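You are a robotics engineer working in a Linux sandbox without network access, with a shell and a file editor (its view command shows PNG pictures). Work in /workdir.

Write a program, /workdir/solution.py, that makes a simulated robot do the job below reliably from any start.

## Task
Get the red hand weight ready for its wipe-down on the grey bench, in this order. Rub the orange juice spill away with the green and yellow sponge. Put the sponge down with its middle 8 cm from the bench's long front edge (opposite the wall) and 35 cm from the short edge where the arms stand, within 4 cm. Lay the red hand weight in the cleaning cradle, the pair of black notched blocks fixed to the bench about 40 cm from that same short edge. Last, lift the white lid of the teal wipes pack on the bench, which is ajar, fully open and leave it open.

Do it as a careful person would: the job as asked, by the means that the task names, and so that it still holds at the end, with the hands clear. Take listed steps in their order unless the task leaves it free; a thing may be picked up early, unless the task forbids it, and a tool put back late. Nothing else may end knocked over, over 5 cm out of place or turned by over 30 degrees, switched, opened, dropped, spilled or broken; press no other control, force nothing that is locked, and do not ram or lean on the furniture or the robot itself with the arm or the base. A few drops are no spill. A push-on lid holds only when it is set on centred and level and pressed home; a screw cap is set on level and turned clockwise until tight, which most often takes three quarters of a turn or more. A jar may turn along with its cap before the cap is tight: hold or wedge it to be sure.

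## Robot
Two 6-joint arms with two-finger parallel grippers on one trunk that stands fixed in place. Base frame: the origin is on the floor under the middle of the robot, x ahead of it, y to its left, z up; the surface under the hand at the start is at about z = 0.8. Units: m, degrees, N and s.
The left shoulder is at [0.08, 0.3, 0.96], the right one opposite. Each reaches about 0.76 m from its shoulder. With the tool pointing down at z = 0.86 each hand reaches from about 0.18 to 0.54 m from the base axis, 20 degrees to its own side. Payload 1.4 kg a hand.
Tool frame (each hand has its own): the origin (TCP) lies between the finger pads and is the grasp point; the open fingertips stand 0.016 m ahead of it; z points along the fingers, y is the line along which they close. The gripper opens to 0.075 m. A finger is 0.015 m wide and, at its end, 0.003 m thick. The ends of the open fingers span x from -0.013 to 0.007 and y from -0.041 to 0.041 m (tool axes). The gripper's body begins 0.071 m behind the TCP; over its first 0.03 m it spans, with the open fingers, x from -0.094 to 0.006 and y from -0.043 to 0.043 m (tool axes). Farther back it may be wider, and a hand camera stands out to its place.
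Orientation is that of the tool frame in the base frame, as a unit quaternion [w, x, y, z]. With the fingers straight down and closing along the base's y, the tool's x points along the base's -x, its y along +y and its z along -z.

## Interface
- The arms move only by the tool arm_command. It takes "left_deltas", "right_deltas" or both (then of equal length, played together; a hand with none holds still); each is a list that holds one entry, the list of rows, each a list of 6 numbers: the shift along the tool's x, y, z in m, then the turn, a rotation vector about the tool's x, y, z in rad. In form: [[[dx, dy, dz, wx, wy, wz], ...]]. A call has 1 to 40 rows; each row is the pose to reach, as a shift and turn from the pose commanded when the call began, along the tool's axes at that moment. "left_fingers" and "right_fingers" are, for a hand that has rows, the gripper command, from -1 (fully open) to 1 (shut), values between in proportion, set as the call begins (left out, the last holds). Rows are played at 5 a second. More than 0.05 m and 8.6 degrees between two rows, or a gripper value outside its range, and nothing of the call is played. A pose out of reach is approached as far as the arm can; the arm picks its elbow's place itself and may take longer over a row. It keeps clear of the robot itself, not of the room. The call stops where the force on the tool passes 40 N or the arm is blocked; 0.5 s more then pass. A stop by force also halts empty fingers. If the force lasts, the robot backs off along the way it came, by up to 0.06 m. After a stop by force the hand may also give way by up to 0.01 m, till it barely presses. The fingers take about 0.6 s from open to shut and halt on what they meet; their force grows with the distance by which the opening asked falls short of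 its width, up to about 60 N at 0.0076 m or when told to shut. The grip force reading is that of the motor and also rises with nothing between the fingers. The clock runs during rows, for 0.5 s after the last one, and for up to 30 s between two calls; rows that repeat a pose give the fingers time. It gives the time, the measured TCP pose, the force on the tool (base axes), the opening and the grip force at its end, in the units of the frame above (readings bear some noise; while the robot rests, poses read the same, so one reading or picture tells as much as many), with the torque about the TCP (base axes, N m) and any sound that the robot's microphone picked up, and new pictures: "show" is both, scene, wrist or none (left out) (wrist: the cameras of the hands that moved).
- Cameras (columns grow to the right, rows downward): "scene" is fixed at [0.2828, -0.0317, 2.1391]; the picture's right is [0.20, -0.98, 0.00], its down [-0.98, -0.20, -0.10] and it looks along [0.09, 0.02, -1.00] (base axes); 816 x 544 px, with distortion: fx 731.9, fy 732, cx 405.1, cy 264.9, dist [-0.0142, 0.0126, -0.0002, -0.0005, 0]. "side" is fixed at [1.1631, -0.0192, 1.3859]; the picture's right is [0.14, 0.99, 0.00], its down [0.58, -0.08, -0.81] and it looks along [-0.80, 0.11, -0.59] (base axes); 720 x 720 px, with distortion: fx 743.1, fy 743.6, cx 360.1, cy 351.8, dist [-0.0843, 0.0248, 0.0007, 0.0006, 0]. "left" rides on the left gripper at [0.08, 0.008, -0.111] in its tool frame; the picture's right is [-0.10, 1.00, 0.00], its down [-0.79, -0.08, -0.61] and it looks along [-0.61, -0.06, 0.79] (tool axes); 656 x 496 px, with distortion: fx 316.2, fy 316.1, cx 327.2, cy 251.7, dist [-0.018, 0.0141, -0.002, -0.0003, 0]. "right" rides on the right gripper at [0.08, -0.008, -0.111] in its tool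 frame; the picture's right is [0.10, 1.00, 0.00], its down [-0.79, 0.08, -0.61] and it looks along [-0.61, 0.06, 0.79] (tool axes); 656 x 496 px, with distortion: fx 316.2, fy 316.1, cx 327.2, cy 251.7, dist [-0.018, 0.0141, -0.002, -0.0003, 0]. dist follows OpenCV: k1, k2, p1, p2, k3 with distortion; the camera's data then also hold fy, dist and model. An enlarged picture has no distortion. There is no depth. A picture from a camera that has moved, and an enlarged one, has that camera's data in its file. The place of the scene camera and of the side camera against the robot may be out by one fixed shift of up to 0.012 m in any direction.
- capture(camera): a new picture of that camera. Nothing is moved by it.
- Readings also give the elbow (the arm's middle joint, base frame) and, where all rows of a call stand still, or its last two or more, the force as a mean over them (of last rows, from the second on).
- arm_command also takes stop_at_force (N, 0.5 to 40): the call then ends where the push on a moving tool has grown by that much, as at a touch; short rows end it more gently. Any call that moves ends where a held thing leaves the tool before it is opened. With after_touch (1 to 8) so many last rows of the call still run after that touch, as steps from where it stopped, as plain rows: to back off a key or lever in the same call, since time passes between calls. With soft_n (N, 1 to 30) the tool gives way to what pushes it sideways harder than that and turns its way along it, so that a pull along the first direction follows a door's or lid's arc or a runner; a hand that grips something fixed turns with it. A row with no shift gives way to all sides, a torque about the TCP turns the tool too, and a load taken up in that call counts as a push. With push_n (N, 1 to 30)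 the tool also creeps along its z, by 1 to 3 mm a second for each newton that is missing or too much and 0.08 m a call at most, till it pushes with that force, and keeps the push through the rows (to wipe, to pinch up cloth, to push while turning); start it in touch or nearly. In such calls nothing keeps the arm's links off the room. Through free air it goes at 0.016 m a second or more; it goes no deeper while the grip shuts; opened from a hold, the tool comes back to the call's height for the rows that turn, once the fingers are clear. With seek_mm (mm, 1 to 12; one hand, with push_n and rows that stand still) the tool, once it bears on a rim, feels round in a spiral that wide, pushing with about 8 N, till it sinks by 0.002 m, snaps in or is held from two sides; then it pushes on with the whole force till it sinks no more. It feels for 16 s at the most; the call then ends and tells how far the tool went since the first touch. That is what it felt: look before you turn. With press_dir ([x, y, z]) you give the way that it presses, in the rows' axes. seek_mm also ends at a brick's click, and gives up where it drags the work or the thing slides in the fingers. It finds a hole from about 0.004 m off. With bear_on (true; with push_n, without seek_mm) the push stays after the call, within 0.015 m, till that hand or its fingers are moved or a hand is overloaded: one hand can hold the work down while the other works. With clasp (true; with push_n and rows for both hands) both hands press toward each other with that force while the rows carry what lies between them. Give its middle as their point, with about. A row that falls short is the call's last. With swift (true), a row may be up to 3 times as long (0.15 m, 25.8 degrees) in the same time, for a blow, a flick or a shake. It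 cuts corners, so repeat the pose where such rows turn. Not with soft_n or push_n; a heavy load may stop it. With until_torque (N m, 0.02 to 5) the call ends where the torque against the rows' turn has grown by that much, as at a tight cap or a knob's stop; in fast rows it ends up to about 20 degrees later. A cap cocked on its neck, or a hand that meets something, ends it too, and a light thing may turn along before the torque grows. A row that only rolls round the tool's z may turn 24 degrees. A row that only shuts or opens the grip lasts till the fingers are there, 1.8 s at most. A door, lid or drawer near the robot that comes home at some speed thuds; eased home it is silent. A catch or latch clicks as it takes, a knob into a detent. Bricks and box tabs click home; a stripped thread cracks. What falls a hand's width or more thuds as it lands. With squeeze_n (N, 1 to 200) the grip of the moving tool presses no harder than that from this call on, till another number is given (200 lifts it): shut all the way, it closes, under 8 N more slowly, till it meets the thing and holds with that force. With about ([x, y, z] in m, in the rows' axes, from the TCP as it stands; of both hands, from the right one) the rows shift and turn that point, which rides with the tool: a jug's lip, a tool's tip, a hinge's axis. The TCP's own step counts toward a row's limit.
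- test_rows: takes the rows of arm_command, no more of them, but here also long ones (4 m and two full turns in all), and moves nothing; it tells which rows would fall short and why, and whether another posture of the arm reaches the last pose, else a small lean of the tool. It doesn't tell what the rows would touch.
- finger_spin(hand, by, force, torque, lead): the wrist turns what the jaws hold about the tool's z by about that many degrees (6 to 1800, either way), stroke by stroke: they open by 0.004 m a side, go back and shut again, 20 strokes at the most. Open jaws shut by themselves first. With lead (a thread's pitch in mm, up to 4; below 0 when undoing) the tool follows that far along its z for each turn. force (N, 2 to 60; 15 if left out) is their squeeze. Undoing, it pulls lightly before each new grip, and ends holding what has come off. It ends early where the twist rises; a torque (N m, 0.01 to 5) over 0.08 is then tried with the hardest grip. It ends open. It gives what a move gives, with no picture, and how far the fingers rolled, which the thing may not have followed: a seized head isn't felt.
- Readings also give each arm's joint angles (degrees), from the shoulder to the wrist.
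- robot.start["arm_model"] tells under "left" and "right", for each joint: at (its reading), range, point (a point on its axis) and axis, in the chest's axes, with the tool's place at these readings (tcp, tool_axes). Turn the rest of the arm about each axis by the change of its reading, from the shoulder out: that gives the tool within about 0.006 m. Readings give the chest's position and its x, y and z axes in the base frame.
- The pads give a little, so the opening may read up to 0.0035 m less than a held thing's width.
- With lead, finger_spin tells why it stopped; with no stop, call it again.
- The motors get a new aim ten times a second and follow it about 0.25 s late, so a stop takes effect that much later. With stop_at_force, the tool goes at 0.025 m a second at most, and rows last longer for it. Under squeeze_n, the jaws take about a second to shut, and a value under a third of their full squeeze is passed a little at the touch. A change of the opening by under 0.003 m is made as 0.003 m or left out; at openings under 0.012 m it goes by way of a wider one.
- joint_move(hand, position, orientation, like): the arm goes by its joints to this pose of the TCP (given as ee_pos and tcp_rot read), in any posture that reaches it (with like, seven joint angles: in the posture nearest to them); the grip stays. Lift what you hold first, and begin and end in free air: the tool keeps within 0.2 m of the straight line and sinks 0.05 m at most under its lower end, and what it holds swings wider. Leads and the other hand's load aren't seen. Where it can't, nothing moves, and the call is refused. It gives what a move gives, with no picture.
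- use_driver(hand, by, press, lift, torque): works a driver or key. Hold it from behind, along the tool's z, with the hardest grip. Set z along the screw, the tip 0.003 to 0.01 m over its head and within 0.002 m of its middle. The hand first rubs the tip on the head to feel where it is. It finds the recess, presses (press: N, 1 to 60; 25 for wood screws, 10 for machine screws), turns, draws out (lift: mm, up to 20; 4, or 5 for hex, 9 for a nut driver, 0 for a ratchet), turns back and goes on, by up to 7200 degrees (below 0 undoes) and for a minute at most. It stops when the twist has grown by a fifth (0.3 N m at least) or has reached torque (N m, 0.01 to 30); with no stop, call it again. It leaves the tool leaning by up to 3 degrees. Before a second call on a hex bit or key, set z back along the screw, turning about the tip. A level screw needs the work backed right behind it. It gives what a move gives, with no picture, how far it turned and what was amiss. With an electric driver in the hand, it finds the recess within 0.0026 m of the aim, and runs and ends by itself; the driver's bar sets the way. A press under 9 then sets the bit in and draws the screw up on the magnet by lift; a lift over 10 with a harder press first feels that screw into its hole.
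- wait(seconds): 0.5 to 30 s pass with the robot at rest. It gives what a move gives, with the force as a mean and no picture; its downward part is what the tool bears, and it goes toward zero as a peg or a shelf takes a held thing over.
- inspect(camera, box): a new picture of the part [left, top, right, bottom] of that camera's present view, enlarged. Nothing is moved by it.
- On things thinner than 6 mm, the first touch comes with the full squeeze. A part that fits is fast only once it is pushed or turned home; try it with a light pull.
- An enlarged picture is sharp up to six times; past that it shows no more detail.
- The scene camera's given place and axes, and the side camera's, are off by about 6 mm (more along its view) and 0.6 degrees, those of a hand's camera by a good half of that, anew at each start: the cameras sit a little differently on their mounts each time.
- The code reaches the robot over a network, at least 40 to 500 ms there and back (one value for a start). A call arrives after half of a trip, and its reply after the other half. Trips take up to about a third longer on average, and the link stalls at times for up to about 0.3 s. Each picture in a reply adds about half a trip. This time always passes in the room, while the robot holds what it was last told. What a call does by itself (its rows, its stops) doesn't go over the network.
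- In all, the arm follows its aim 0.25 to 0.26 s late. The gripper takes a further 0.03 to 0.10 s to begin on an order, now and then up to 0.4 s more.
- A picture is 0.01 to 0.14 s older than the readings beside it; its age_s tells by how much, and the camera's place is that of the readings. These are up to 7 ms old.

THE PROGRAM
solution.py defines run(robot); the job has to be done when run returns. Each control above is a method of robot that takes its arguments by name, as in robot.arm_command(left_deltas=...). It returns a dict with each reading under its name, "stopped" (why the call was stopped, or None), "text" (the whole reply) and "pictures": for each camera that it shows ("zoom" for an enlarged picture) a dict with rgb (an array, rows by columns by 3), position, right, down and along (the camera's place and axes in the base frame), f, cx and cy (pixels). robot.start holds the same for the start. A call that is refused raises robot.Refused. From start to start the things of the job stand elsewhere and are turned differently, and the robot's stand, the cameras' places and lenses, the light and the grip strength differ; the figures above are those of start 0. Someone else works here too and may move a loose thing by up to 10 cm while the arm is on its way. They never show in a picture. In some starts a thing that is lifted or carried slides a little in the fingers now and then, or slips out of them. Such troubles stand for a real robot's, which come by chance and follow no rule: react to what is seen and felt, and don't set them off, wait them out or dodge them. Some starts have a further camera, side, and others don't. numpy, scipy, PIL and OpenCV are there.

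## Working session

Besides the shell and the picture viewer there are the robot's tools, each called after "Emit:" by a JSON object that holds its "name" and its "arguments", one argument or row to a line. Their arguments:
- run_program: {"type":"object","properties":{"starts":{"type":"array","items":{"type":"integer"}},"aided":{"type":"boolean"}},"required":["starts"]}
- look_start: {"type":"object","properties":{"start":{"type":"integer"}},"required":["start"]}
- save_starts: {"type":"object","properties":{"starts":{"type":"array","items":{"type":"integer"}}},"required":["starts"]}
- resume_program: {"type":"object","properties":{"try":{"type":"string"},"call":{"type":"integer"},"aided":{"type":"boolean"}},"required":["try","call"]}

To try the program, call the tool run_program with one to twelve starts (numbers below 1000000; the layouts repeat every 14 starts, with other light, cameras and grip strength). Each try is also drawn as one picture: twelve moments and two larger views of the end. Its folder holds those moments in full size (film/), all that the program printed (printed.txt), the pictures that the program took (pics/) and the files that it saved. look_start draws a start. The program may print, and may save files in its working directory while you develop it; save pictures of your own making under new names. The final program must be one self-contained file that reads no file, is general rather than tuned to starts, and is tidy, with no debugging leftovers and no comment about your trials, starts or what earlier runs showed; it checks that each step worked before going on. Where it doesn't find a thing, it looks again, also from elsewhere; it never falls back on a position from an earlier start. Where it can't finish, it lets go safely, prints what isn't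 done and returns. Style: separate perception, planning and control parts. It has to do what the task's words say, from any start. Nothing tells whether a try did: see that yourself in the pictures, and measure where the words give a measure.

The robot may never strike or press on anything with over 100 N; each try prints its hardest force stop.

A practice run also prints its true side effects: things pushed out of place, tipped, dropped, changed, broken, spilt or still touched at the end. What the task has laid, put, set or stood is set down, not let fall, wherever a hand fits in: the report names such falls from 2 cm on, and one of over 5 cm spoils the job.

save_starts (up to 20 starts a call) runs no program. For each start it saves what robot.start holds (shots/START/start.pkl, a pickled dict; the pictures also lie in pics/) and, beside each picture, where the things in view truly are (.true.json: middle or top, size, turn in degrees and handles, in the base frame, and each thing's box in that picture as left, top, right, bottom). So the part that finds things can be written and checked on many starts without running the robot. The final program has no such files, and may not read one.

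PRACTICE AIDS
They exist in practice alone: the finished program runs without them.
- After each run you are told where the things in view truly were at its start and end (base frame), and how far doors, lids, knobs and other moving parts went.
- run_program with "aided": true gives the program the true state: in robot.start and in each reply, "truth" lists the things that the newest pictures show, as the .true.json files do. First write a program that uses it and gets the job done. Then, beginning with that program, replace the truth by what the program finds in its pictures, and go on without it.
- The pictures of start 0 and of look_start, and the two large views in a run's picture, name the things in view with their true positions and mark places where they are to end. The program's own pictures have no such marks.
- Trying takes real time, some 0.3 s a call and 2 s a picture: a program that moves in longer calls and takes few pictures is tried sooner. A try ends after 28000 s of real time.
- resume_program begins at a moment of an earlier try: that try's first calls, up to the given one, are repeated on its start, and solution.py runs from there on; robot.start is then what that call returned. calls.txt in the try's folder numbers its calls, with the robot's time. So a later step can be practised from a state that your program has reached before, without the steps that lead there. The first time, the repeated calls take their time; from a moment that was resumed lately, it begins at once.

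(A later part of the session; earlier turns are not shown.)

```bash
cd /workdir; cat src/c_find.py
```

```text
# ---------------------------------------------------------------- perception: the things of the job

def ring(x, radius, corners):
    angles = np.arange(corners) * 2 * np.pi / corners
    return np.c_[np.full(corners, x), radius * np.cos(angles), radius * np.sin(angles)]


def slab(half_x, half_y, radius, heights):
    """Outlines of a rounded rectangle, in order, at each of the heights."""
    angles = np.radians([quarter + step for quarter in (0, 90, 180, 270) for step in (1, 23, 45, 67, 89)])
    way = np.c_[np.cos(angles), np.sin(angles)]
    flat = np.sign(way) * [half_x - radius, half_y - radius] + radius * way
    return np.vstack([np.c_[flat, np.full(len(flat), z)] for z in heights])


@dataclass(frozen=True, eq=False)
class Shape:
    """A thing's colours, its convex parts (x is its long way), its origin's height over the bench and its weight."""
    name: str
    colours: tuple
    parts: list
    rest: float = 0.0
    newtons: float = 0.0

    def at(self, T):
        return [apply(T, part) for part in self.parts]


HEAD = np.vstack([ring(0.046, 0.0255, 6), ring(0.0505, 0.03, 6), ring(0.078, 0.03, 6), ring(0.0826, 0.0255, 6)])
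HANDLE = np.vstack([ring(x, 0.015 - 1.2 * x * x, 12) for x in (-0.05, -0.025, 0, 0.025, 0.05)])
WEIGHT = Shape("weight", ("red",), [HEAD, HEAD * [-1, 1, 1], HANDLE], 0.026, 9.8)
SPONGE = Shape("sponge", ("green", "yellow"), [np.vstack([slab(0.045, 0.03, 0.008, [-0.014, 0.014]),
                                                          slab(0.043, 0.028, 0.007, [-0.016, 0.016])])], 0.016)
PACK = Shape("pack", ("teal",), [np.vstack([slab(0.08, 0.04, 0.01, [0.001]), slab(0.082, 0.055, 0.01, [0.01, 0.028]),
                                            slab(0.07, 0.04, 0.01, [0.044]),
                                            grid([-0.111, 0.111], [-0.058, 0.058], [0.0236])])])
RAMP = np.array([(x, y, z) for x in (0.061, 0.105) for y, z in ((0, 0), (0.014, 0.004), (0.051, 0.024), (0.065, 0.019), (0.065, 0))])
CRADLE = Shape("cradle", ("black",), [RAMP * [a, b, 1] for a in (1, -1) for b in (1, -1)]
               + [grid([0.061 * a, 0.105 * a], [-0.065, 0.065], [0, 0.004]) for a in (1, -1)])
LOOSE = (SPONGE, WEIGHT, PACK)
CRADLE_SEAT = 0.004
HINGE = np.array([0.0, -0.037, 0.05])
LID = grid([-0.055, 0.055], [0, 0.083], [-0.002, 0.008])
LID_FRONT = np.array([between((0.016 * side, 0.073, 0.003), (0.038 * side, 0.073, 0.003), 12) for side in (1, -1)])
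LID_AJAR, LID_OPEN = 30.0, 150.0
FINGER_EDGES = np.array([[(0.008, 0.0105, -0.03), (0.008, 0, 0.015)], [(-0.004, 0, 0.015), (-0.0105, 0, 0.008)],
                         [(-0.0105, 0, 0.008), (-0.045, 0, -0.03)]])


def lid_pose(pack, angle):
    """The lid's frame: x along the hinge, y toward its tab."""
    return pack @ pose(HINGE, rot("x", angle))


def sample(image, pixels):
    """The image's values at an array of pixel positions."""
    flat = np.asarray(pixels, np.float32).reshape(-1, pixels.shape[-2], 2)
    values = cv2.remap(image, flat[..., 0], flat[..., 1], cv2.INTER_LINEAR, borderMode=cv2.BORDER_REPLICATE)
    return values.reshape(pixels.shape[:-1] + image.shape[2:])


def pixels_of(mask):
    return np.argwhere(mask)[:, ::-1]


def footprint(view, mask, z):
    """Middle, length, width and yaw of the rectangle round a mask, laid on the plane at z."""
    points = view.on_plane(cv2.convexHull(pixels_of(mask))[:, 0], z)[:, :2]
    middle, sides, yaw = cv2.minAreaRect(points.astype(np.float32))
    return np.array(middle), max(sides), min(sides), yaw if sides[0] > sides[1] else yaw + 90


def colour_mask(view, shape):
    return cv2.morphologyEx(view.mask(*shape.colours), cv2.MORPH_CLOSE, np.ones((5, 5), np.uint8))


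def shape_outline(view, shape, mask, hidden=None):
    """The outline to fit a shape to; the pack's print and lid notch its mask, so only its hull counts."""
    points = outline(view, mask, hidden)
    if shape is PACK and len(points):
        hull = cv2.convexHull(pixels_of(mask))
        points = points[[cv2.pointPolygonTest(hull, tuple(point), True) < 1.5 for point in points]]
    return points


def robust_fit(misfit, guess):
    for scale in (20, 1):
        guess = least_squares(misfit, guess, loss="soft_l1", f_scale=scale, x_scale=0.01, max_nfev=30).x
    return guess


def fit_on_plane(view, shape, mask, guess, hidden=None):
    """The pose, shifted and turned about the vertical from a guess, that best explains the mask, and its misfit (m)."""
    points = shape_outline(view, shape, mask, hidden)
    if len(points) < 25:
        return guess, math.inf
    pixel = np.linalg.norm(guess[:3, 3] - view.frame[:3, 3]) / view.focal[0]

    def moved(x):
        return nudged(guess, np.array([x[0], x[1], 0, 0, 0, x[2]]))

    def misfit(x):
        blur = x[3] / pixel
        return np.r_[outline_misfit(view, points, shape.at(moved(x))) - blur, x[:3] / [0.02, 0.02, 0.3], 4 * blur]

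    x = robust_fit(misfit, np.zeros(4))
    return moved(x), np.percentile(abs(misfit(x)[:-4]), 75) * pixel


def find(view, shape, within):
    """The pose of a thing lying on the bench, or None. within(point) tells where it may be."""
    length, width = np.ptp(np.vstack(shape.parts), axis=0)[:2]
    pieces = [(mask, footprint(view, mask, BENCH_Z + 0.025)[0]) for mask in blobs(colour_mask(view, shape), 100)]
    pieces = [piece for piece in pieces if within(piece[1])][:4]
    groups = [sum(mask for mask, b in pieces if np.linalg.norm(a - b) < 0.85 * length) for _, a in pieces[:1]]
    best, least = None, 0.0045
    for mask in [mask for mask, _ in pieces] + groups:
        middle, long, wide, yaw = footprint(view, mask, BENCH_Z + 0.025)
        if not (0.8 < long / length < 1.6 and 0.6 < wide / width < 1.9):
            continue
        for turn in (0, 90) if long < 1.3 * wide else (0,):
            T, misfit = fit_on_plane(view, shape, mask, level_pose([*middle, BENCH_Z + shape.rest], yaw + turn))
            if misfit < least:
                best, least = T, misfit
    return best


def find_cradle(view):
    """The nearest pair of empty black blocks side by side; the frame's y points toward the arms."""
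    blocks = [(mask, *footprint(view, mask, BENCH_Z + 0.012)) for mask in blobs(view.mask("black"), 200)]
    blocks = [block for block in blocks if 0.11 < block[2] < 0.17 and 0.035 < block[3] < 0.075]
    found = []
    for a, b in itertools.combinations(blocks, 2):
        apart = a[1] - b[1]
        if abs(np.linalg.norm(apart) - 0.166) < 0.02 and abs(wrap(a[4] - b[4], 180)) < 15:
            yaw = math.degrees(math.atan2(apart[1], apart[0])) % 180
            T, misfit = fit_on_plane(view, CRADLE, a[0] | b[0], level_pose([*(a[1] + b[1]) / 2, BENCH_Z], yaw))
            if misfit < 0.0045:
                found.append(T)
    return min(found, key=lambda T: T[0, 3], default=None)


def find_bench(view, cradle):
    """The bench's frame at the corner of its front and short edges: x along the front edge, y out over it."""
    frame = cradle @ pose(rotation=rot("z", -90))
    distances, corner = np.arange(0.15, 0.65, 0.003), []
    for outward, ends in (([-1, 0, 0], ([0, -0.2, 0], [0, 0.35, 0])), ([0, 1, 0], ([-0.3, 0, 0], [0.15, 0, 0]))):
        points = apply(frame, distances[:, None, None] * outward + between(*ends, 80))
        brightness = np.percentile(sample(view.value, view.project(points)), 60, axis=1)
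        edges = [k for k in range(10, len(distances) - 10) if brightness[k:k + 10].max() < 0.72 < brightness[k - 10:k - 3].max()]
        if not edges:
            return None
        corner.append(distances[edges[0]] * np.array(outward))
    return frame @ pose(sum(corner))


def facing_arms(pack):
    """The pack's pose with its y, the side where the lid gapes, toward the arms."""
    return level_pose(pack[:3, 3], yaw_of(pack) % 180)


def find_spill(view, within, covered):
    """Points round the juice on the bench, with its glint; none if it is clean. covered: parts that stand in the way."""
    free = 1 - grown(view.paint(covered), 3)
    juice = view.mask("orange") & free
    glint = (view.value > 1.45).astype(np.uint8) & free
    pieces = [piece for piece in blobs(grown(juice | glint, 1), 12) if (piece & juice).any()]
    rims = [view.on_plane(cv2.convexHull(pixels_of(piece))[:, 0], BENCH_Z) for piece in pieces]
    rims = [rim for rim in rims if within(rim.mean(axis=0)) and 0.004 < np.ptp(rim, axis=0).max() < 0.2]
    return np.vstack([rim for rim in rims if np.linalg.norm(rim.mean(axis=0) - rims[0].mean(axis=0)) < 0.1] + [NO_POINTS])


def measure_lid(view, pack):
    """The lid's angle, from the farthest place behind the pack at which its front rim shows as an edge."""
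    image, across = np.log(view.rgb + 0.1), 0.0012 * pack[:3, 1]
    for angle in np.arange(LID_OPEN + 6, 105, -1):
        front = apply(lid_pose(pack, angle), LID_FRONT)
        contrast = sample(image, view.project(front + across)) - sample(image, view.project(front - across))
        if np.linalg.norm(contrast.mean(axis=1), axis=1).min() > 0.15:
            return min(angle, LID_OPEN)
    return LID_AJAR


def measure_overhang(view, T, way, hand):
    """How far the weight's end lies beyond its place at T, along the unit vector way; None if the hand hides that end."""
    seen, expected = mask_near(view, WEIGHT, T, 60), view.paint(WEIGHT.at(T))
    end = view.paint([T[:3, 3] + 0.09 * way + grid([-0.004, 0.004], [-0.004, 0.004], [0])])
    if not seen.any() or (end & view.paint([hand])).any():
        return None
    reaches = [(view.on_plane(pixels_of(mask), T[2, 3]) @ way).max() for mask in (seen, expected)]
    return reaches[0] - reaches[1]


def find_mount(view, tool, width):
    """The hand camera's true place in the tool frame, from the open fingers' edges, and how clear these were."""
    mount = inverse(tool) @ view.frame
    points, normals = [], []
    for side in (1, -1):
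        edges = (FINGER_EDGES + [0, width / 2, 0]) * [1, side, 1]
        inside = view.project(edges.mean(axis=(0, 1)), mount)
        for a, b in edges:
            start, end = view.project(np.array([a, b]), mount)
            normal = (end - start)[::-1] * [1, -1] / np.linalg.norm(end - start)
            count = 2 + int(np.linalg.norm(end - start) / 4)
            points.append(between(a, b, count))
            normals += [normal * np.sign(normal @ (start - inside))] * count
    points, normals = np.vstack(points), np.array(normals)
    brightness = np.log(view.value + 0.1)
    shift = np.zeros(3)
    for step, reach in ((0.0015, 9), (0.0004, 4)):
        shifts = shift + step * grid(*[range(-reach, reach + 1)] * 3)
        pixels = view.project(points - shifts[:, None], mount)
        contrast = np.clip(sample(brightness, pixels + 2 * normals) - sample(brightness, pixels - 2 * normals), -0.1, 0.6).mean(axis=1)
        shift = shifts[contrast.argmax()]
    return shifted(mount, shift), contrast.max()


def hand_mask(view, tool, width):
    """The pixels that the dark fingers and gripper body take up."""
    parts = [grid([-0.1, 0.012], [side * (width / 2 - 0.008), side * (width / 2 + 0.04)], [-0.08, 0.022]) for side in (1, -1)]
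    parts.append(grid([-0.1, 0.01], [-0.08, 0.08], [-0.1, -0.05]))
    dark = (view.value < 0.55) & (view.saturation * view.value < 0.1)
    return grown(dark.astype(np.uint8) & view.paint([apply(tool, part) for part in parts]), 2)


def mask_near(view, shape, T, pixels):
    """The pieces of the thing's colour that lie mostly within so many pixels of where it is expected."""
    expected = grown(view.paint(shape.at(T)), pixels)
    pieces = [piece for piece in blobs(colour_mask(view, shape), 100) if (piece & expected).sum() > 0.4 * piece.sum()]
    return sum(pieces, np.zeros_like(expected))


def register(view, tool, width, shape, T, tilt_doubt):
    """The step from the believed to the true tool pose, seen by the hand camera against a thing at T; or None."""
    mount = inverse(tool) @ view.frame
    points = shape_outline(view, shape, mask_near(view, shape, T, 50), hand_mask(view, tool, width))
    if len(points) < 40:
        return None
    spread = np.array([0.012, 0.012, 0.01, tilt_doubt, tilt_doubt, 0.05])
    blur = 2.5 if shape is PACK else 1.0
    best, least = None, 2.5
    for roll in (0, 20, 40) if shape is WEIGHT else (0,):
        parts = shape.at(T @ pose(rotation=rot("x", roll)))

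        def misfit(step):
            return outline_misfit(view, points, parts, nudged(tool, step) @ mount) / blur

        def tempered(step, scale):
            distances = misfit(step)
            return np.r_[distances / (1 + (distances / scale) ** 2) ** 0.25 * math.sqrt(30 / len(points)), step / spread]

        step = np.zeros(6)
        for scale in (20, 1):
            step = least_squares(tempered, step, x_scale=spread, max_nfev=30, args=(scale,)).x
        rest = np.percentile(abs(misfit(step)), 70)
        if rest < least and np.all(abs(step) < [0.045, 0.045, 0.03, 0.16, 0.16, 0.3]):
            best, least = step, rest
    return best


def has_moved(before, now, shape, T):
    """Whether a fixed camera shows a thing's colours near its place where it showed none before."""
    fresh = now.mask(*shape.colours) & (1 - grown(before.mask(*COLOURS), 2)) & grown(now.paint(shape.at(T)), 65)
    return fresh.sum() > 130
```

```bash
cd /workdir; cat src/d_plan.py
```

```text
# ---------------------------------------------------------------- planning

SPONGE_GOAL = np.array([0.35, -0.08, SPONGE.rest])
SEAT = pose([0, 0, CRADLE_SEAT + WEIGHT.rest])
OPEN, AROUND_HANDLE, OFF_HANDLE, ON_SPONGE, SHUT = 0.075, 0.06, 0.044, 0.038, 0.0
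SPONGE_TOP = grid(np.linspace(-0.045, 0.045, 4), [-0.03, 0, 0.03], [0.004])
MOVE_TILTS, MOVE_LEANS = range(8, 36, 9), (-12, 0, 12)
HOVER = 0.045
LEAST_EASE, GOOD_EASE = 0.1, 0.48


@dataclass
class Scene:
    """Where things are. things maps each loose shape that lies on the bench to its pose."""
    bench: np.ndarray
    cradle: np.ndarray
    things: dict
    spill: np.ndarray
    lid: float = LID_AJAR

    def on_bench(self, point, margin=0.0):
        x, y, _ = apply(inverse(self.bench), [point[0], point[1], BENCH_Z])
        return margin < x < 0.7 and -0.62 < y < -margin

    def in_work_area(self, point):
        """On the bench, and not among the other things toward the wall."""
        return self.on_bench(point) and apply(inverse(self.cradle), point)[0] > -0.15

    def sponge_goal(self):
        return apply(self.bench, SPONGE_GOAL)

    def sponge_is_placed(self):
        return np.linalg.norm(self.things[SPONGE][:3, 3] - self.sponge_goal()) < 0.028

    def weight_is_seated(self):
        off = inverse(self.cradle @ SEAT) @ self.things[WEIGHT]
        return abs(off[0, 3]) < 0.014 and abs(off[1, 3]) < 0.016 and abs(wrap(yaw_of(off), 180)) < 10

    def with_thing(self, shape, T):
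        return replace(self, things={**self.things, shape: T})

    def without(self, shape):
        return replace(self, things={other: T for other, T in self.things.items() if other is not shape})


@dataclass
class Plan:
    """Tool poses and how easy they are: 1 is well within reach and clear of everything, 0 is just impossible."""
    ease: float = -math.inf
    poses: tuple = ()
    opening: float = OPEN
    hold: np.ndarray = None
    tilt: float = 0.0
    lean: float = 0.0
    then: "Plan" = None


def easiest(plans):
    return max(plans, key=lambda plan: plan.ease, default=Plan())


def hand_points(width):
    """Points over the hand's surface, in the tool frame."""
    fingers = np.vstack([between((x0, width / 2 + y0, 0.016), (x1, width / 2 + y1, -0.06), 7)
                         for x0, x1 in ((0.007, 0.007), (-0.005, -0.08)) for y0, y1 in ((0, 0), (0.003, 0.033))])
    body = grid(np.linspace(-0.094, 0.006, 4), np.linspace(-1, 1, 4) * max(0.045, width / 2 + 0.033), [-0.065, -0.1])
    wrist = grid([-0.09, 0], [-0.045, 0.045], [-0.15, -0.2])
    camera = apply(pose([0.08, 0, -0.111], rot("y", -38)), grid([-0.013, 0.013], [-0.021, 0, 0.021], [-0.025, 0.003]))
    return np.vstack([fingers, fingers * [1, -1, 1], body, wrist, camera])


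class Boxes:
    """Boxes round parts, each given as a frame and points in it."""

    def __init__(self, parts):
        self.frames = np.array([inverse(T @ pose((part.min(axis=0) + part.max(axis=0)) / 2)) for T, part in parts])
        self.halves = np.array([np.ptp(part, axis=0) / 2 for _, part in parts])

    def clearance(self, points):
        """Each point's distance from the nearest box, below zero inside it."""
        beyond = abs(points @ self.frames[:, :3, :3].transpose(0, 2, 1) + self.frames[:, None, :3, 3]) - self.halves[:, None]
        return (np.linalg.norm(np.maximum(beyond, 0), axis=2) + np.minimum(beyond.max(axis=2), 0)).min(axis=0)


def room_of(scene, without=None):
    """What stands on the bench. The parts of the bench beyond the job count as cluttered."""
    parts = [(scene.cradle, grid([-0.6, -0.21], [-0.6, 0.42], [0, 0.125])),
             (scene.cradle, grid([-0.6, -0.125], [-0.6, 0], [0, 0.02])),
             (scene.cradle, grid([-0.6, 0.14], [-0.6, -0.11], [0, 0.125]))]
    parts += [(scene.cradle, part) for part in CRADLE.parts]
    parts += [(T, part) for shape, T in scene.things.items() if shape is not without for part in shape.parts]
    if without is not PACK:
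        parts.append((lid_pose(scene.things[PACK], scene.lid), LID))
    return Boxes(parts)


def ease_of(arm, room, poses, points):
    """Points far behind the fingertips need more room, as the hand's angle is uncertain; the tips may graze the bench."""
    ease = 1.0
    for T in poses:
        ease = min(ease, arm.reach(T)[1] / 0.025)
        if ease < 0:
            return ease - 1
    behind = np.maximum(0.016 - points[:, 2], 0)
    for T in poses:
        placed = apply(T, points)
        gaps = np.minimum(room.clearance(placed), placed[:, 2] - BENCH_Z + np.maximum(0.006 - 0.1 * behind, 0))
        ease = min(ease, (gaps / (0.01 + 0.07 * behind)).min())
    return ease


def plan_route(arm, room, start, end, points):
    """Postures from start to end that pass over everything, no higher than is needed."""

    def gap(postures):
        placed = np.vstack([apply(arm.place(q), points) for q in postures])
        return min(room.clearance(placed).min(), placed[:, 2].min() - BENCH_Z)

    straight = list(between(start, end, 30))
    margin = 0.035 if abs(end - start).max() > 25 else np.clip(gap([start, end]) - 0.003, 0.005, 0.035)
    if gap(straight) > margin:
        return straight
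    for height in BENCH_Z + np.arange(0.07, 0.31, 0.015):
        over = [arm.raised(q, height) for q in straight]
        if gap(over) > 0.035:
            break
    return [start] + over + [end]


def above(T, height):
    return shifted(T, height * UP)


def far_view(grasp):
    return above(shifted(grasp, 0.02 * grasp[:3, 0] - 0.075 * grasp[:3, 2]), 0.035)


def near_view(grasp):
    return backed(grasp, 0.06)


def taking(grasp):
    return grasp, near_view(grasp), far_view(grasp), above(grasp, HOVER)


def putting(place):
    return place, backed(place, 0.06), above(place, HOVER)


def detour(arm, posture, T):
    """A small cost for the turning of joints that it takes to get to T."""
    return abs(arm.reach(T)[0] - posture).max() / 1500


def bearing(arm, point):
    return math.degrees(math.atan2(point[1] - arm.base[1], point[0] - arm.base[0]))


def facing(arm, T):
    """A plain posture with the hand over the place of T."""
    return arm.reach(tool_pose(T[:3, 3], bearing(arm, T[:3, 3]), 25))[0]


# The sponge is taken across its width, the hand tilted as far as the spill's distance calls for.

def sponge_grip(tilt, twist=0, lean=0):
    return tool_pose([-0.02 * tilt / 45, 0, 0.007], twist, tilt, lean)


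def plan_wipe(arm, scene, hold):
    """Pairs of poses for three lanes: beside the juice, and with the sponge's edge carried past it."""
    room, grip = room_of(scene, SPONGE), inverse(hold)
    points = np.vstack([hand_points(ON_SPONGE), apply(hold, SPONGE_TOP)])
    plans = []
    for turn, overlap in itertools.product(range(-60, 61, 12), (0.025, 0.015, 0.005)):
        frame = level_pose([0, 0, BENCH_Z + SPONGE.rest], bearing(arm, scene.spill.mean(axis=0)) + turn)
        spill = apply(inverse(frame), scene.spill)[:, :2]
        low, high = spill.min(axis=0), spill.max(axis=0)
        lanes = (low[0] + high[0]) / 2 + np.array([0, 1, -1]) * max((high[0] - low[0]) / 2 - 0.045 + 0.8 * overlap, 0.003)
        poses = [frame @ pose([x, y, 0]) @ grip for x in lanes for y in (high[1] + 0.042, low[1] + 0.024 - overlap)]
        ease = ease_of(arm, room, poses[2:] + [above(poses[0], HOVER)], points)
        plans.append(Plan(ease - 15 * (0.025 - overlap) - abs(turn) / 1000, poses))
    return easiest(plans)


def plan_sponge_put(arm, scene, hold, point):
    room, points = room_of(scene, SPONGE), hand_points(OPEN)
    points = np.vstack([points, apply(hold, SPONGE_TOP)])
    plans = []
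    for turn, short in itertools.product(range(-48, 49, 12), (0, 0.01)):
        T = level_pose(point, bearing(arm, point) + turn) @ pose([-short, 0, 0]) @ inverse(hold)
        plans.append(Plan(ease_of(arm, room, [T, above(T, HOVER)], points) - abs(turn) / 600 - 15 * short, [T]))
    return easiest(plans)


def sponge_tilts(arm, scene):
    """For each tilt of the hand, how easy the rest of the sponge's work is with it."""
    eases = {}
    for tilt in range(10, 46, 5):
        hold = inverse(sponge_grip(tilt))
        eases[tilt] = plan_sponge_put(arm, scene, hold, scene.sponge_goal()).ease
        if len(scene.spill):
            eases[tilt] = min(eases[tilt], plan_wipe(arm, scene, hold).ease)
    return eases


def plan_sponge_grasp(arm, scene, posture, tilts):
    room, points, plans = room_of(scene, SPONGE), hand_points(OPEN), []
    for (tilt, later), flip in itertools.product(tilts.items(), (0, 180)):
        for twist, lean in itertools.product((0, -7, 7), (0, -5, 5, -10, 10)) if later > 0 else ():
            T = above(scene.things[SPONGE], abs(lean) * 0.0004) @ level_pose([0, 0, 0], flip) @ sponge_grip(tilt, twist, lean)
            ease = min(later, ease_of(arm, room, taking(T), points))
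            cost = abs(twist) / 50 + abs(lean) / 80 + tilt / 500 + detour(arm, posture, T)
            plans.append(Plan(ease - cost, [T], hold=inverse(sponge_grip(tilt))))
    return easiest(plans)


def plan_sponge_turn(arm, scene, posture, tilts):
    """A push with shut fingers on one end of the sponge's near side that swings it round to where it can be taken."""
    sponge, room, plans = scene.things[SPONGE], room_of(scene, SPONGE), []
    outward = bearing(arm, sponge[:3, 3])
    frame = level_pose(sponge[:3, 3], outward + wrap(yaw_of(sponge) + 90 - outward, 180))
    for end, angle in itertools.product((1, -1), (35, 50, 65)):
        pivot = frame @ pose([0, -0.024 * end, 0])
        after = pivot @ level_pose([0, 0, 0], -0.8 * end * angle) @ inverse(pivot) @ sponge
        if not scene.on_bench(after[:3, 3], 0.025) or room.clearance(apply(after, SPONGE_TOP)).min() < 0:
            continue
        grasp = plan_sponge_grasp(arm, scene.with_thing(SPONGE, after), posture, tilts)
        for tilt in (15, 25, 35, 45):
            touch = np.array([-0.034 - 0.016 * math.sin(math.radians(tilt)), 0.057 * end, 0.008])
            poses = [pivot @ tool_pose(touch - [0.012, 0, 0], 0, tilt)]
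            poses += [pivot @ tool_pose(rot("z", -end * a) @ touch, -end * a / 2, tilt) for a in np.linspace(0, angle, 8)]
            ease = ease_of(arm, room, poses[::4] + list(taking(poses[0])), hand_points(SHUT))
            plans.append(Plan(min(ease, grasp.ease) - angle / 500, poses, then=grasp))
    return easiest(plans)


def plan_sponge(arm, scene, posture):
    """A grasp of the sponge, or else a push that turns it, with the grasp that can then follow."""
    tilts = sponge_tilts(arm, scene)
    grasp = plan_sponge_grasp(arm, scene, posture, tilts)
    turn = Plan() if grasp.ease > GOOD_EASE else plan_sponge_turn(arm, scene, posture, tilts)
    return turn if turn.ease > max(LEAST_EASE, grasp.ease + 0.2) else grasp


def sponge_sweep(arm, scene, plan):
    """Points that the hand and the sponge pass through in all the work that begins with this plan."""
    grasp = plan.then or plan
    held = [grasp.poses[0], *plan_sponge_put(arm, scene, grasp.hold, scene.sponge_goal()).poses]
    if len(scene.spill):
        held += plan_wipe(arm, scene, grasp.hold).poses
    return np.vstack([apply(T, hand_points(OPEN)) for T in [*taking(grasp.poses[0]), *plan.poses[::2], *held]]
                     + [apply(T @ grasp.hold, SPONGE_TOP) for T in held])


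# The weight is taken by its handle: the hand's tilt along it stays, its lean round it is free.

def weight_grip(T, flip, tilt, lean):
    return backed(level_pose(T[:3, 3], yaw_of(T) + flip) @ tool_pose([0, 0, 0], 0, tilt, lean), 0.002)


def weight_puts(arm, scene, target, tilt, leans):
    room, points = room_of(scene, WEIGHT), hand_points(OFF_HANDLE)
    places = [(lean, weight_grip(target, flip, tilt, lean)) for flip in (0, 180) for lean in leans]
    return [Plan(ease_of(arm, room, putting(T), points), [T], tilt=tilt, lean=lean) for lean, T in places]


def cradle_puts(arm, scene):
    """For each tilt of the hand, the ways to lay the weight in the cradle."""
    return {tilt: weight_puts(arm, scene, scene.cradle @ SEAT, tilt, range(-55, 56, 5)) for tilt in range(10, 36, 5)}


def flattest(puts, lean):
    """The easiest of these ways for a weight taken with that lean, preferring one that lays it on a flat of its heads."""
    return easiest(replace(put, ease=put.ease - abs(wrap(put.lean - lean, 60)) / 200) for put in puts if put.ease > 0)


def weight_grasps(arm, scene, tilts, leans):
    """With much lean the fingers open less, or the lower one would meet the bench."""
    room, T = room_of(scene, WEIGHT), scene.things[WEIGHT]
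    for lean in leans:
        opening = AROUND_HANDLE if abs(lean) < 28 else OFF_HANDLE
        points, cost = hand_points(opening), abs(lean) / 300 + 12 * (AROUND_HANDLE - opening)
        for flip, tilt in itertools.product((0, 180), tilts):
            grasp = weight_grip(T, flip, tilt, lean)
            ease = ease_of(arm, room, taking(grasp), points)
            if ease > 0:
                yield Plan(ease * (1 - cost - abs(tilt - 28) / 300), [grasp], opening, inverse(grasp) @ T, tilt, lean)


def plan_weight_grasp(arm, scene, posture, puts=None):
    """A grasp with which this arm can go on to the cradle; the poses are the grasp and the place."""
    puts = puts or cradle_puts(arm, scene)
    plans = []
    for grasp in weight_grasps(arm, scene, [tilt for tilt in puts if easiest(puts[tilt]).ease > 0], range(-54, 55, 6)):
        put = flattest(puts[grasp.tilt], grasp.lean)
        ease = min(grasp.ease, put.ease) * (1 - detour(arm, posture, grasp.poses[0]))
        plans.append(replace(grasp, ease=ease, poses=grasp.poses + put.poses))
    return easiest(plans)


def plan_weight_move(arm, scene, posture, target, grasps=None):
    """A grasp with which this arm can lay the weight at the target; the poses are the grasp and the place."""
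    plans = []
    for grasp in grasps or weight_grasps(arm, scene, MOVE_TILTS, MOVE_LEANS):
        put = easiest(weight_puts(arm, scene, target, grasp.tilt, [grasp.lean]))
        cost = detour(arm, posture, grasp.poses[0]) + detour(arm, arm.reach(grasp.poses[0])[0], put.poses[0])
        plans.append(replace(grasp, ease=min(grasp.ease, put.ease) - cost, poses=grasp.poses + put.poses))
    return easiest(plans)


def free_spots(scene, toward, keep_off):
    """Poses for the weight on bare bench, clear of the points keep_off; first those near to an arm and pointing at it.

    Places that would have the weight carried over the pack are left out."""
    room, body = room_of(scene, WEIGHT), grid(np.linspace(-0.083, 0.083, 6), [-0.03, 0.03], [-0.015])
    pack, ends = Boxes([(scene.things[PACK], PACK.parts[0])]), (scene.things[WEIGHT][:3, 3], apply(scene.cradle, SEAT[:3, 3]))
    middles = apply(scene.bench, grid(np.arange(0.05, 0.38, 0.02), np.arange(-0.51, -0.04, 0.02), [WEIGHT.rest]))
    middles = [middle for middle in middles if all(pack.clearance(between(middle, end, 20)).min() > -0.01 for end in ends)]
    spots = itertools.product(middles, (0, 18, -18, 36, -36, 60, -60, 90))
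    for middle, turn in sorted(spots, key=lambda spot: np.linalg.norm(spot[0] - toward.base) + abs(spot[1]) / 1500):
        T = level_pose(middle, bearing(toward, middle) + turn)
        points = apply(T, body)
        if (room.clearance(points).min() > 0.02 and all(scene.on_bench(point, 0.008) for point in points)
                and Boxes([(T, part) for part in WEIGHT.parts]).clearance(keep_off).min(initial=1) > 0.012):
            yield T


def plan_staging(giver, taker, scene, keep_off):
    """A move that lays the weight clear of the points keep_off, if it can be where the taker can bring it to the cradle.

    The plan's pose is the weight's new one; then is the taker's plan."""
    grasps = list(weight_grasps(giver, scene, MOVE_TILTS, MOVE_LEANS))
    puts, plans = cradle_puts(taker, scene), [Plan(then=Plan())]
    for target in itertools.islice(free_spots(scene, taker, keep_off), 120 if grasps else 0):
        move = plan_weight_move(giver, scene, facing(giver, scene.things[WEIGHT]), target, grasps)
        if move.ease > LEAST_EASE:
            onward = plan_weight_grasp(taker, scene.with_thing(WEIGHT, target), facing(taker, target), puts)
            plans.append(Plan(move.ease, [target], then=onward))
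            if min(move.ease, onward.ease) > GOOD_EASE + 0.1:
                break
    return max(plans, key=staging_merit)


def staging_merit(plan):
    return min(plan.ease, GOOD_EASE + 0.1) + np.clip(plan.then.ease, 0, GOOD_EASE + 0.1) / 2


# The lid is swung over by the tips of the shut fingers, slipped in under it.

def plan_lid(arm, scene):
    """Poses: a view of the pack, the way in under the lid, and the arc to its stop."""
    pack, plans = scene.things[PACK], []
    room = room_of(scene, PACK)
    for turn, tilt in itertools.product((0, -15, 15), (58, 50, 42)):
        heading = yaw_of(pack) - 90 + turn
        angles = np.linspace(18, LID_OPEN, 19)
        tips = [apply(lid_pose(pack, angle), [0, np.interp(angle, [60, 110], [0.058, 0.048]), 0]) for angle in angles]
        arc = [backed(tool_pose(tip, heading, swing), 0.016) for tip, swing in zip(tips, np.linspace(tilt, 35, len(tips)))]
        entry = shifted(arc[0], 0.035 * pack[:3, 1])
        poses = [above(shifted(arc[0], 0.075 * pack[:3, 1]), 0.03), entry] + arc
        ease = ease_of(arm, room, poses[:2] + arc[::6] + [above(arc[-1], HOVER)], hand_points(SHUT))
        plans.append(Plan(ease - abs(turn) / 100 - (58 - tilt) / 80, poses))
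    return easiest(plans)
```

```bash
cd /workdir; cat src/e_arm.py src/z_dev.py src/x_drag.py
```

```text
# ---------------------------------------------------------------- control: arms and cameras

NO_FORCE = (0.0, 0.0, 0.0)


class Setback(Exception):
    """An action went wrong in a way that a fresh look and another attempt may mend."""


class Link:
    """The robot and its latest readings."""

    def __init__(self, robot):
        self.robot = robot
        self.readings = dict(robot.start)

    def call(self, control, **arguments):
        reply = getattr(self.robot, control)(**arguments)
        self.readings.update(reply)
        return reply

    def view(self, camera):
        return View(self.call("capture", camera=camera)["pictures"][camera])

    def close_view(self, camera, point, radius):
        """An enlarged view round a point from a fixed camera."""
        picture = self.robot.start["pictures"][camera]
        local = np.array([picture[axis] for axis in ("right", "down", "along")]) @ (point - picture["position"])
        middle = local[:2] / local[2] * picture["f"] + [picture["cx"], picture["cy"]]
        size = np.array(picture["rgb"].shape[1::-1])
        half = np.minimum(radius * picture["f"] / local[2] * size / size.min(), size / 2 - 1)
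        middle = np.clip(middle, half, size - 1 - half)
        box = [int(value) for value in (*(middle - half), *(middle + half))]
        return View(self.call("inspect", camera=camera, box=box)["pictures"]["zoom"])


@dataclass
class Leg:
    """Postures to pass through at a pace (m a row), while the tool exerts a force (N, base axes)."""
    postures: list
    pace: float
    force: tuple = NO_FORCE


class Arm:
    """One arm. Its joints are springs with friction, so each is aimed beyond its goal by what load and friction take."""

    FRICTION = np.array([0.18, 0.65, 0.5, 0.35, 0.3, 0.3])  # degrees
    DRAG = 0.5  # of the push on the bench
    MOST_ROWS = 40

    def __init__(self, link, side):
        self.link, self.side = link, side
        self.model = Kinematics(link.robot.start, side)
        self.aim, self.force, self.bias = self.read_pose, NO_FORCE, np.zeros(6)
        self.mount, self.mount_contrast = find_mount(View(link.robot.start["pictures"][side]), self.pose, self.width)
        self.tilt_doubt = 0.05
        self.held, self.hold = None, None

    def reading(self, name):
        return self.link.readings[f"{self.side}_{name}"]

    @property
    def read_pose(self):
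        return pose(self.reading("ee_pos"), Rotation.from_quat(np.roll(self.reading("tcp_rot"), -1)).as_matrix())

    @property
    def pose(self):
        return nudged(self.read_pose, self.model.error)

    @property
    def posture(self):
        return self.model.solve(self.read_pose)[0]

    @property
    def slack(self):
        """How far the joints rest from their aim, beyond what the force and the known bias account for."""
        return self.model.solve(self.aim)[0] - self.posture - self.model.sag(self.posture, self.force) - self.bias

    @property
    def width(self):
        return self.reading("width")

    @property
    def grips(self):
        return self.width > 0.018 and self.reading("finger_force") > 1.5

    def check_grip(self):
        if not self.grips:
            raise Setback(f"the {self.held.name} has left the fingers")

    def check_landed(self, place):
        self.check_grip()
        if self.pose[2, 3] > place[2, 3] + 0.025:
            raise Setback(f"the {self.held.name} came to rest too high")

    def points(self):
        """The hand and what it holds, in the tool frame."""
        held = self.held.at(self.hold) if self.held else []
        return np.vstack([hand_points(self.width), *held])

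    def send(self, targets, opening=None):
        """Plays tool poses as they are, and gives the reason if the robot stopped short."""
        for first in range(0, len(targets), self.MOST_ROWS):
            chunk = targets[first:first + self.MOST_ROWS]
            steps = [inverse(self.aim) @ T for T in chunk]
            rows = [np.r_[step[:3, 3], Rotation.from_matrix(step[:3, :3]).as_rotvec()].tolist() for step in steps]
            arguments = {f"{self.side}_deltas": [rows]}
            if opening is not None:
                arguments[f"{self.side}_fingers"] = 1 - 2 * opening / OPEN
            stopped = self.link.call("arm_command", **arguments)["stopped"]
            if stopped:
                self.aim, self.force = self.read_pose, NO_FORCE
                return stopped
            self.aim = chunk[-1]
        return None

    def drive(self, *legs):
        """Plays the legs in one call, faster than their pace if that is what it takes."""
        model, posture, lead = self.model, self.posture, self.slack
        aims, paces = [model.solve(self.aim)[0]], []
        for leg in legs:
            for goal in leg.postures:
                lead, posture = np.clip(lead + 3 * (goal - posture), -self.FRICTION, self.FRICTION), goal
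                aim = np.clip(goal + model.sag(goal, leg.force) + lead + self.bias, model.low + [1, 1, 12, 1, 1, 1], model.high - 1)
                steps = list(between(aims[-1], aim, 2 + int(abs(aim - aims[-1]).max()))[1:])
                aims += steps
                paces += [leg.pace] * len(steps)
        poses = [model.forward(q) for q in aims]
        steps = np.array([difference(A, B) for A, B in zip(poses, poses[1:])])
        shifts, turns = np.linalg.norm(steps[:, :3], axis=1), np.linalg.norm(steps[:, 3:], axis=1)
        fewest = np.maximum(shifts / 0.045, turns / 0.135) + 1e-9
        rows = np.maximum(shifts, turns / 5) / paces
        for _ in range(10):
            rows = np.maximum(fewest, rows * min(1, (self.MOST_ROWS - 0.5) / (rows.sum() + 1e-9)))
        way = np.r_[0, np.cumsum(rows)]
        marks = np.linspace(0, way[-1], 1 + math.ceil(way[-1]))[1:]
        self.force = legs[-1].force
        stopped = self.send([model.forward(q) for q in np.column_stack([np.interp(marks, way, joint) for joint in np.transpose(aims)])])
        if stopped:
            raise Setback(stopped)

    def follow(self, poses, pace=0.012):
        """Takes the tool along straight lines through the poses."""
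        self.drive(Leg(self.model.line([self.pose, *poses]), pace))

    def slide(self, poses, press):
        """Presses down (N) at the first pose, and goes on through the others against the bench's drag."""
        legs = [Leg(self.model.line([self.pose, poses[0]]), 0.011, -press * UP)]
        for A, B in zip(poses, poses[1:]):
            way = B[:3, 3] - A[:3, 3]
            legs.append(Leg(self.model.line([A, B]), 0.011, press * (self.DRAG * way / np.linalg.norm(way) - UP)))
        self.drive(*legs)

    def settle(self, T, pace=0.012):
        """Goes to a pose in free air, and mends what is left of the way."""
        for _ in range(3):
            step = difference(self.pose, T)
            if np.linalg.norm(step[:3]) < 0.003 and np.linalg.norm(step[3:]) < 0.025:
                break
            self.follow([T], pace)
            self.bias = self.bias + self.slack - np.clip(self.slack, -self.FRICTION, self.FRICTION)

    def travel(self, T, room):
        """Goes to the pose over whatever is in the way."""
        self.drive(Leg(plan_route(self.model, room, self.posture, self.model.reach(T)[0], self.points()), 0.028))

    def go_high(self, T):
        """Goes to a pose well over everything on the bench, and takes up an aim that a stop has left unknown."""
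        start, end = self.posture, self.model.solve(T)[0]
        if abs(end - start).max() > 8:
            self.drive(Leg([self.model.raised(q, BENCH_Z + 0.19) for q in between(start, end, 30)] + [end], 0.03))
        self.bias = np.zeros(6)
        if np.any(abs(self.slack) > self.FRICTION + 1.2):
            self.aim = self.read_pose

    def carry(self, place, room, press=None):
        """Lifts the held thing and takes it to above a place; with press (N), down onto it as well.

        The weight pulls the arm so far off its aim that it counts as blocked when it stands still, so all is one call."""
        model, load = self.model, self.held.newtons * UP
        over = above(place, HOVER)
        rise = model.line([self.pose, above(self.pose, max(0.0, BENCH_Z + self.held.rest + HOVER - (self.pose @ self.hold)[2, 3]))])
        legs = [Leg([self.posture], 0.03, load), Leg(rise, 0.012, load),
                Leg(plan_route(model, room, rise[-1], model.reach(over)[0], self.points()), 0.018, load)]
        self.drive(*legs, *([] if press is None else self.landing(over, place, press)))

    def landing(self, start, place, press):
        """The legs that lower the held thing onto a place, until that has taken its weight and press (N) more."""
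        return [Leg(self.model.line([start, above(place, -0.001 * self.held.newtons)]), 0.008, self.held.newtons * UP),
                Leg([self.model.reach(place)[0]], 0.008 + 0.002 * self.held.newtons, -press * UP)]

    def release(self):
        """Takes all push off the tool, opens, and draws the hand clear the way its fingers allow."""
        self.drive(Leg([self.posture], 0.02))
        shape, self.held = self.held, None
        self.set_fingers(OFF_HANDLE if shape is WEIGHT else OPEN)
        clear = backed(self.pose, 0.055 if shape is WEIGHT else 0.005)
        self.follow([clear, above(clear, 0.035)], pace=0.009)

    def set_fingers(self, opening):
        """Closing on something soft can end the call early, so it is given twice if need be."""
        if self.send([self.aim] * 4, opening):
            self.send([self.aim] * 4, opening)

    def view(self):
        """The hand camera's view, with its place mended by where it shows the open fingers."""
        view = self.link.view(self.side)
        view.frame = self.pose @ inverse(self.read_pose) @ view.frame
        if self.width > 0.055:
            mount, contrast = find_mount(view, self.pose, self.width)
            if contrast > self.mount_contrast:
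                self.mount, self.mount_contrast = mount, contrast
        view.frame = self.pose @ self.mount
        return view

    def sight(self, shape, T):
        """Learns from the hand camera where the tool truly is against a thing at T; gives the size of the correction."""
        step = register(self.view(), self.pose, self.width, shape, T, self.tilt_doubt)
        if step is None:
            raise Setback(f"the {shape.name} is not where it was seen")
        self.model.error = difference(self.read_pose, nudged(self.pose, step))
        self.tilt_doubt = 0.018
        return np.linalg.norm(step[:3])


# ---- development logging
import pickle, time, traceback
LOG = []
STATE = {'n': 0, 'truth': {}}
def _fmt(v):
    if isinstance(v, np.ndarray):
        if v.shape == (4, 4): return f"T({(v[:3,3]).round(3).tolist()} yaw {yaw_of(v):.0f})"
        return str(v.round(4).tolist()) if v.size < 8 else f"arr{v.shape}"
    if isinstance(v, Plan): return f"Plan({v.ease:.2f} t{v.tilt} l{v.lean}{' turn' if v.then else ''})"
    if isinstance(v, Shape): return v.name
    if isinstance(v, Arm): return v.side
    if isinstance(v, float): return f"{v:.3f}"
    return str(v) if isinstance(v, (int, str, bool, type(None))) else '.'
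def _trace(cls, name, show):
    f = getattr(cls, name)
    def g(self, *a, **k):
        if show == 'pre': print(f"[{STATE['n']}|{self.link.readings['clock']:.0f}s] {name}", *map(_fmt, a))
        r = f(self, *a, **k)
        if show != 'pre': print(f"   [{STATE['n']}] {name}", show(self, a, r))
        return r
    setattr(cls, name, g)
def _arm(x): return f"p {x.pose[:3,3].round(3)} F {x.reading('wrist_force')} w {x.width} g {x.reading('finger_force')}"
def _err(x): return f"err {(x.model.error[:3]*1000).round(1)} {np.degrees(x.model.error[3:]).round(1)}"
def _off(x, T): d = difference(T, x.pose); return f"off {(d[:3]*1000).round(1)} {np.degrees(d[3:]).round(1)}"
for _n in ('bring_weight', 'use_sponge', 'wipe', 'cradle_weight', 'open_lid'): _trace(Job, _n, 'pre')
def _survey(s, a, r):
    return ' '.join(f"{k.name} {_fmt(v)}" for k, v in s.scene.things.items()) + f" cradle {_fmt(s.scene.cradle)} goal {s.scene.sponge_goal()[:2].round(3)}"
_trace(Job, 'survey', _survey)
_trace(Job, 'look_for_spill', lambda s, a, r: (np.ptp(s.scene.spill, axis=0)[:2].round(3), s.scene.spill.mean(axis=0)[:2].round(3)) if len(s.scene.spill) else 'clean')
_trace(Job, 'approach', lambda s, a, r: f"{_fmt(r)} q {a[0].model.reach(r.poses[0])[0].round()} tilt {math.degrees(math.acos(-r.poses[0][2,2])):.0f}")
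_trace(Job, 'grasp', lambda s, a, r: f"{_arm(a[0])} {_off(a[0], a[2].poses[0])}")
_trace(Arm, 'check_landed', lambda s, a, r: f"{_arm(s)} {_off(s, a[0])} q {s.posture.round()}")
_trace(Arm, 'sight', lambda s, a, r: f"{_err(s)} mount {(s.mount[:3,3]*1000).round(1)} bias {s.bias.round(1)}")
def _loud(f):
    def g(*a, **k):
        r = f(*a, **k); print(f"   [{STATE['n']}] {f.__name__}", r); return r
    return g
measure_lid, measure_overhang = _loud(measure_lid), _loud(measure_overhang)
_trace(Arm, 'slide', lambda s, a, r: f"{_arm(s)} {_off(s, a[0][-1])}")
_register = register
def register(view, tool, width, shape, T, doubt):
    r = _register(view, tool, width, shape, T, doubt)
    if r is None: print('   register failed')
    LOG.append(dict(kind='reg', n=STATE['n'], tool=tool, width=width, shape=shape.name, T=T, frame=view.frame, step=r, doubt=doubt))
    return r
_call = Link.call
def call(self, control, **k):
    r = _call(self, control, **k); STATE['n'] += 1
    if r.get('stopped'): print('   STOP', STATE['n'], r['stopped'][:150])
    for key in r:
        if 'reach' in key or 'sound' in key: print('   NOTE', STATE['n'], key, str(r[key])[:200])
    LOG.append(dict(kind=control, n=STATE['n'], args=k, pictures=r.get('pictures'), truth=r.get('truth'), text=r.get('text'), read={a: b for a, b in self.readings.items() if a not in ('pictures', 'truth', 'text', 'arm_model')}))
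    return r
Link.call = call
_send = Arm.send
def send(self, targets, opening=None):
    r = _send(self, targets, opening)
    LOG.append(dict(kind='send', n=STATE['n'], side=self.side, aim=self.aim, read=self.read_pose, held=self.held and self.held.name, F=self.reading('wrist_force'), M=self.reading('wrist_torque'), error=self.model.error, last=[self.model.solve(T)[0] for T in targets], load=self.force, bias=self.bias))
    return r
Arm.send = send
_run = run
def run(robot):
    t0 = time.time()
    try: _run(robot)
    except Exception: traceback.print_exc()
    print('calls', STATE['n'], 'real', round(time.time() - t0))
    pickle.dump(LOG, open('log.pkl', 'wb'))


def _run(robot):
    job = Job(robot); arm = job.left
    job.take_stock()
    for shift, turn, tilt, press in (([-0.07, 0, 0], 30, 48, 2.5), ([0.06, 0, 0], -25, 35, 2.5), ([-0.05, 0.02, 0], 0, 45, 1.5)):
        sponge = job.scene.things[SPONGE]
        touch = tool_pose(sponge[:3, 3] + [0, 0, 0.016], bearing(arm.model, sponge[:3, 3]) - turn / 2, tilt) @ pose([-0.008, 0, -0.016])
        after = level_pose(sponge[:3, 3] + shift, yaw_of(sponge) + turn)
        end = after @ inverse(sponge) @ touch
        print('reach', arm.model.reach(touch)[1], arm.model.reach(end)[1], 'want', _fmt(after))
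        arm.set_fingers(0.06)
        arm.travel(far_view(touch), room_of(job.scene))
        job.sight(arm, SPONGE)
        arm.settle(near_view(touch))
        job.sight(arm, SPONGE)
        arm.set_fingers(0.04)
        arm.settle(above(touch, 0.012))
        arm.slide([touch, end], press)
        job.link.call('capture', camera='left')
        arm.follow([above(arm.pose, 0.04)])
        job.take_stock()
```

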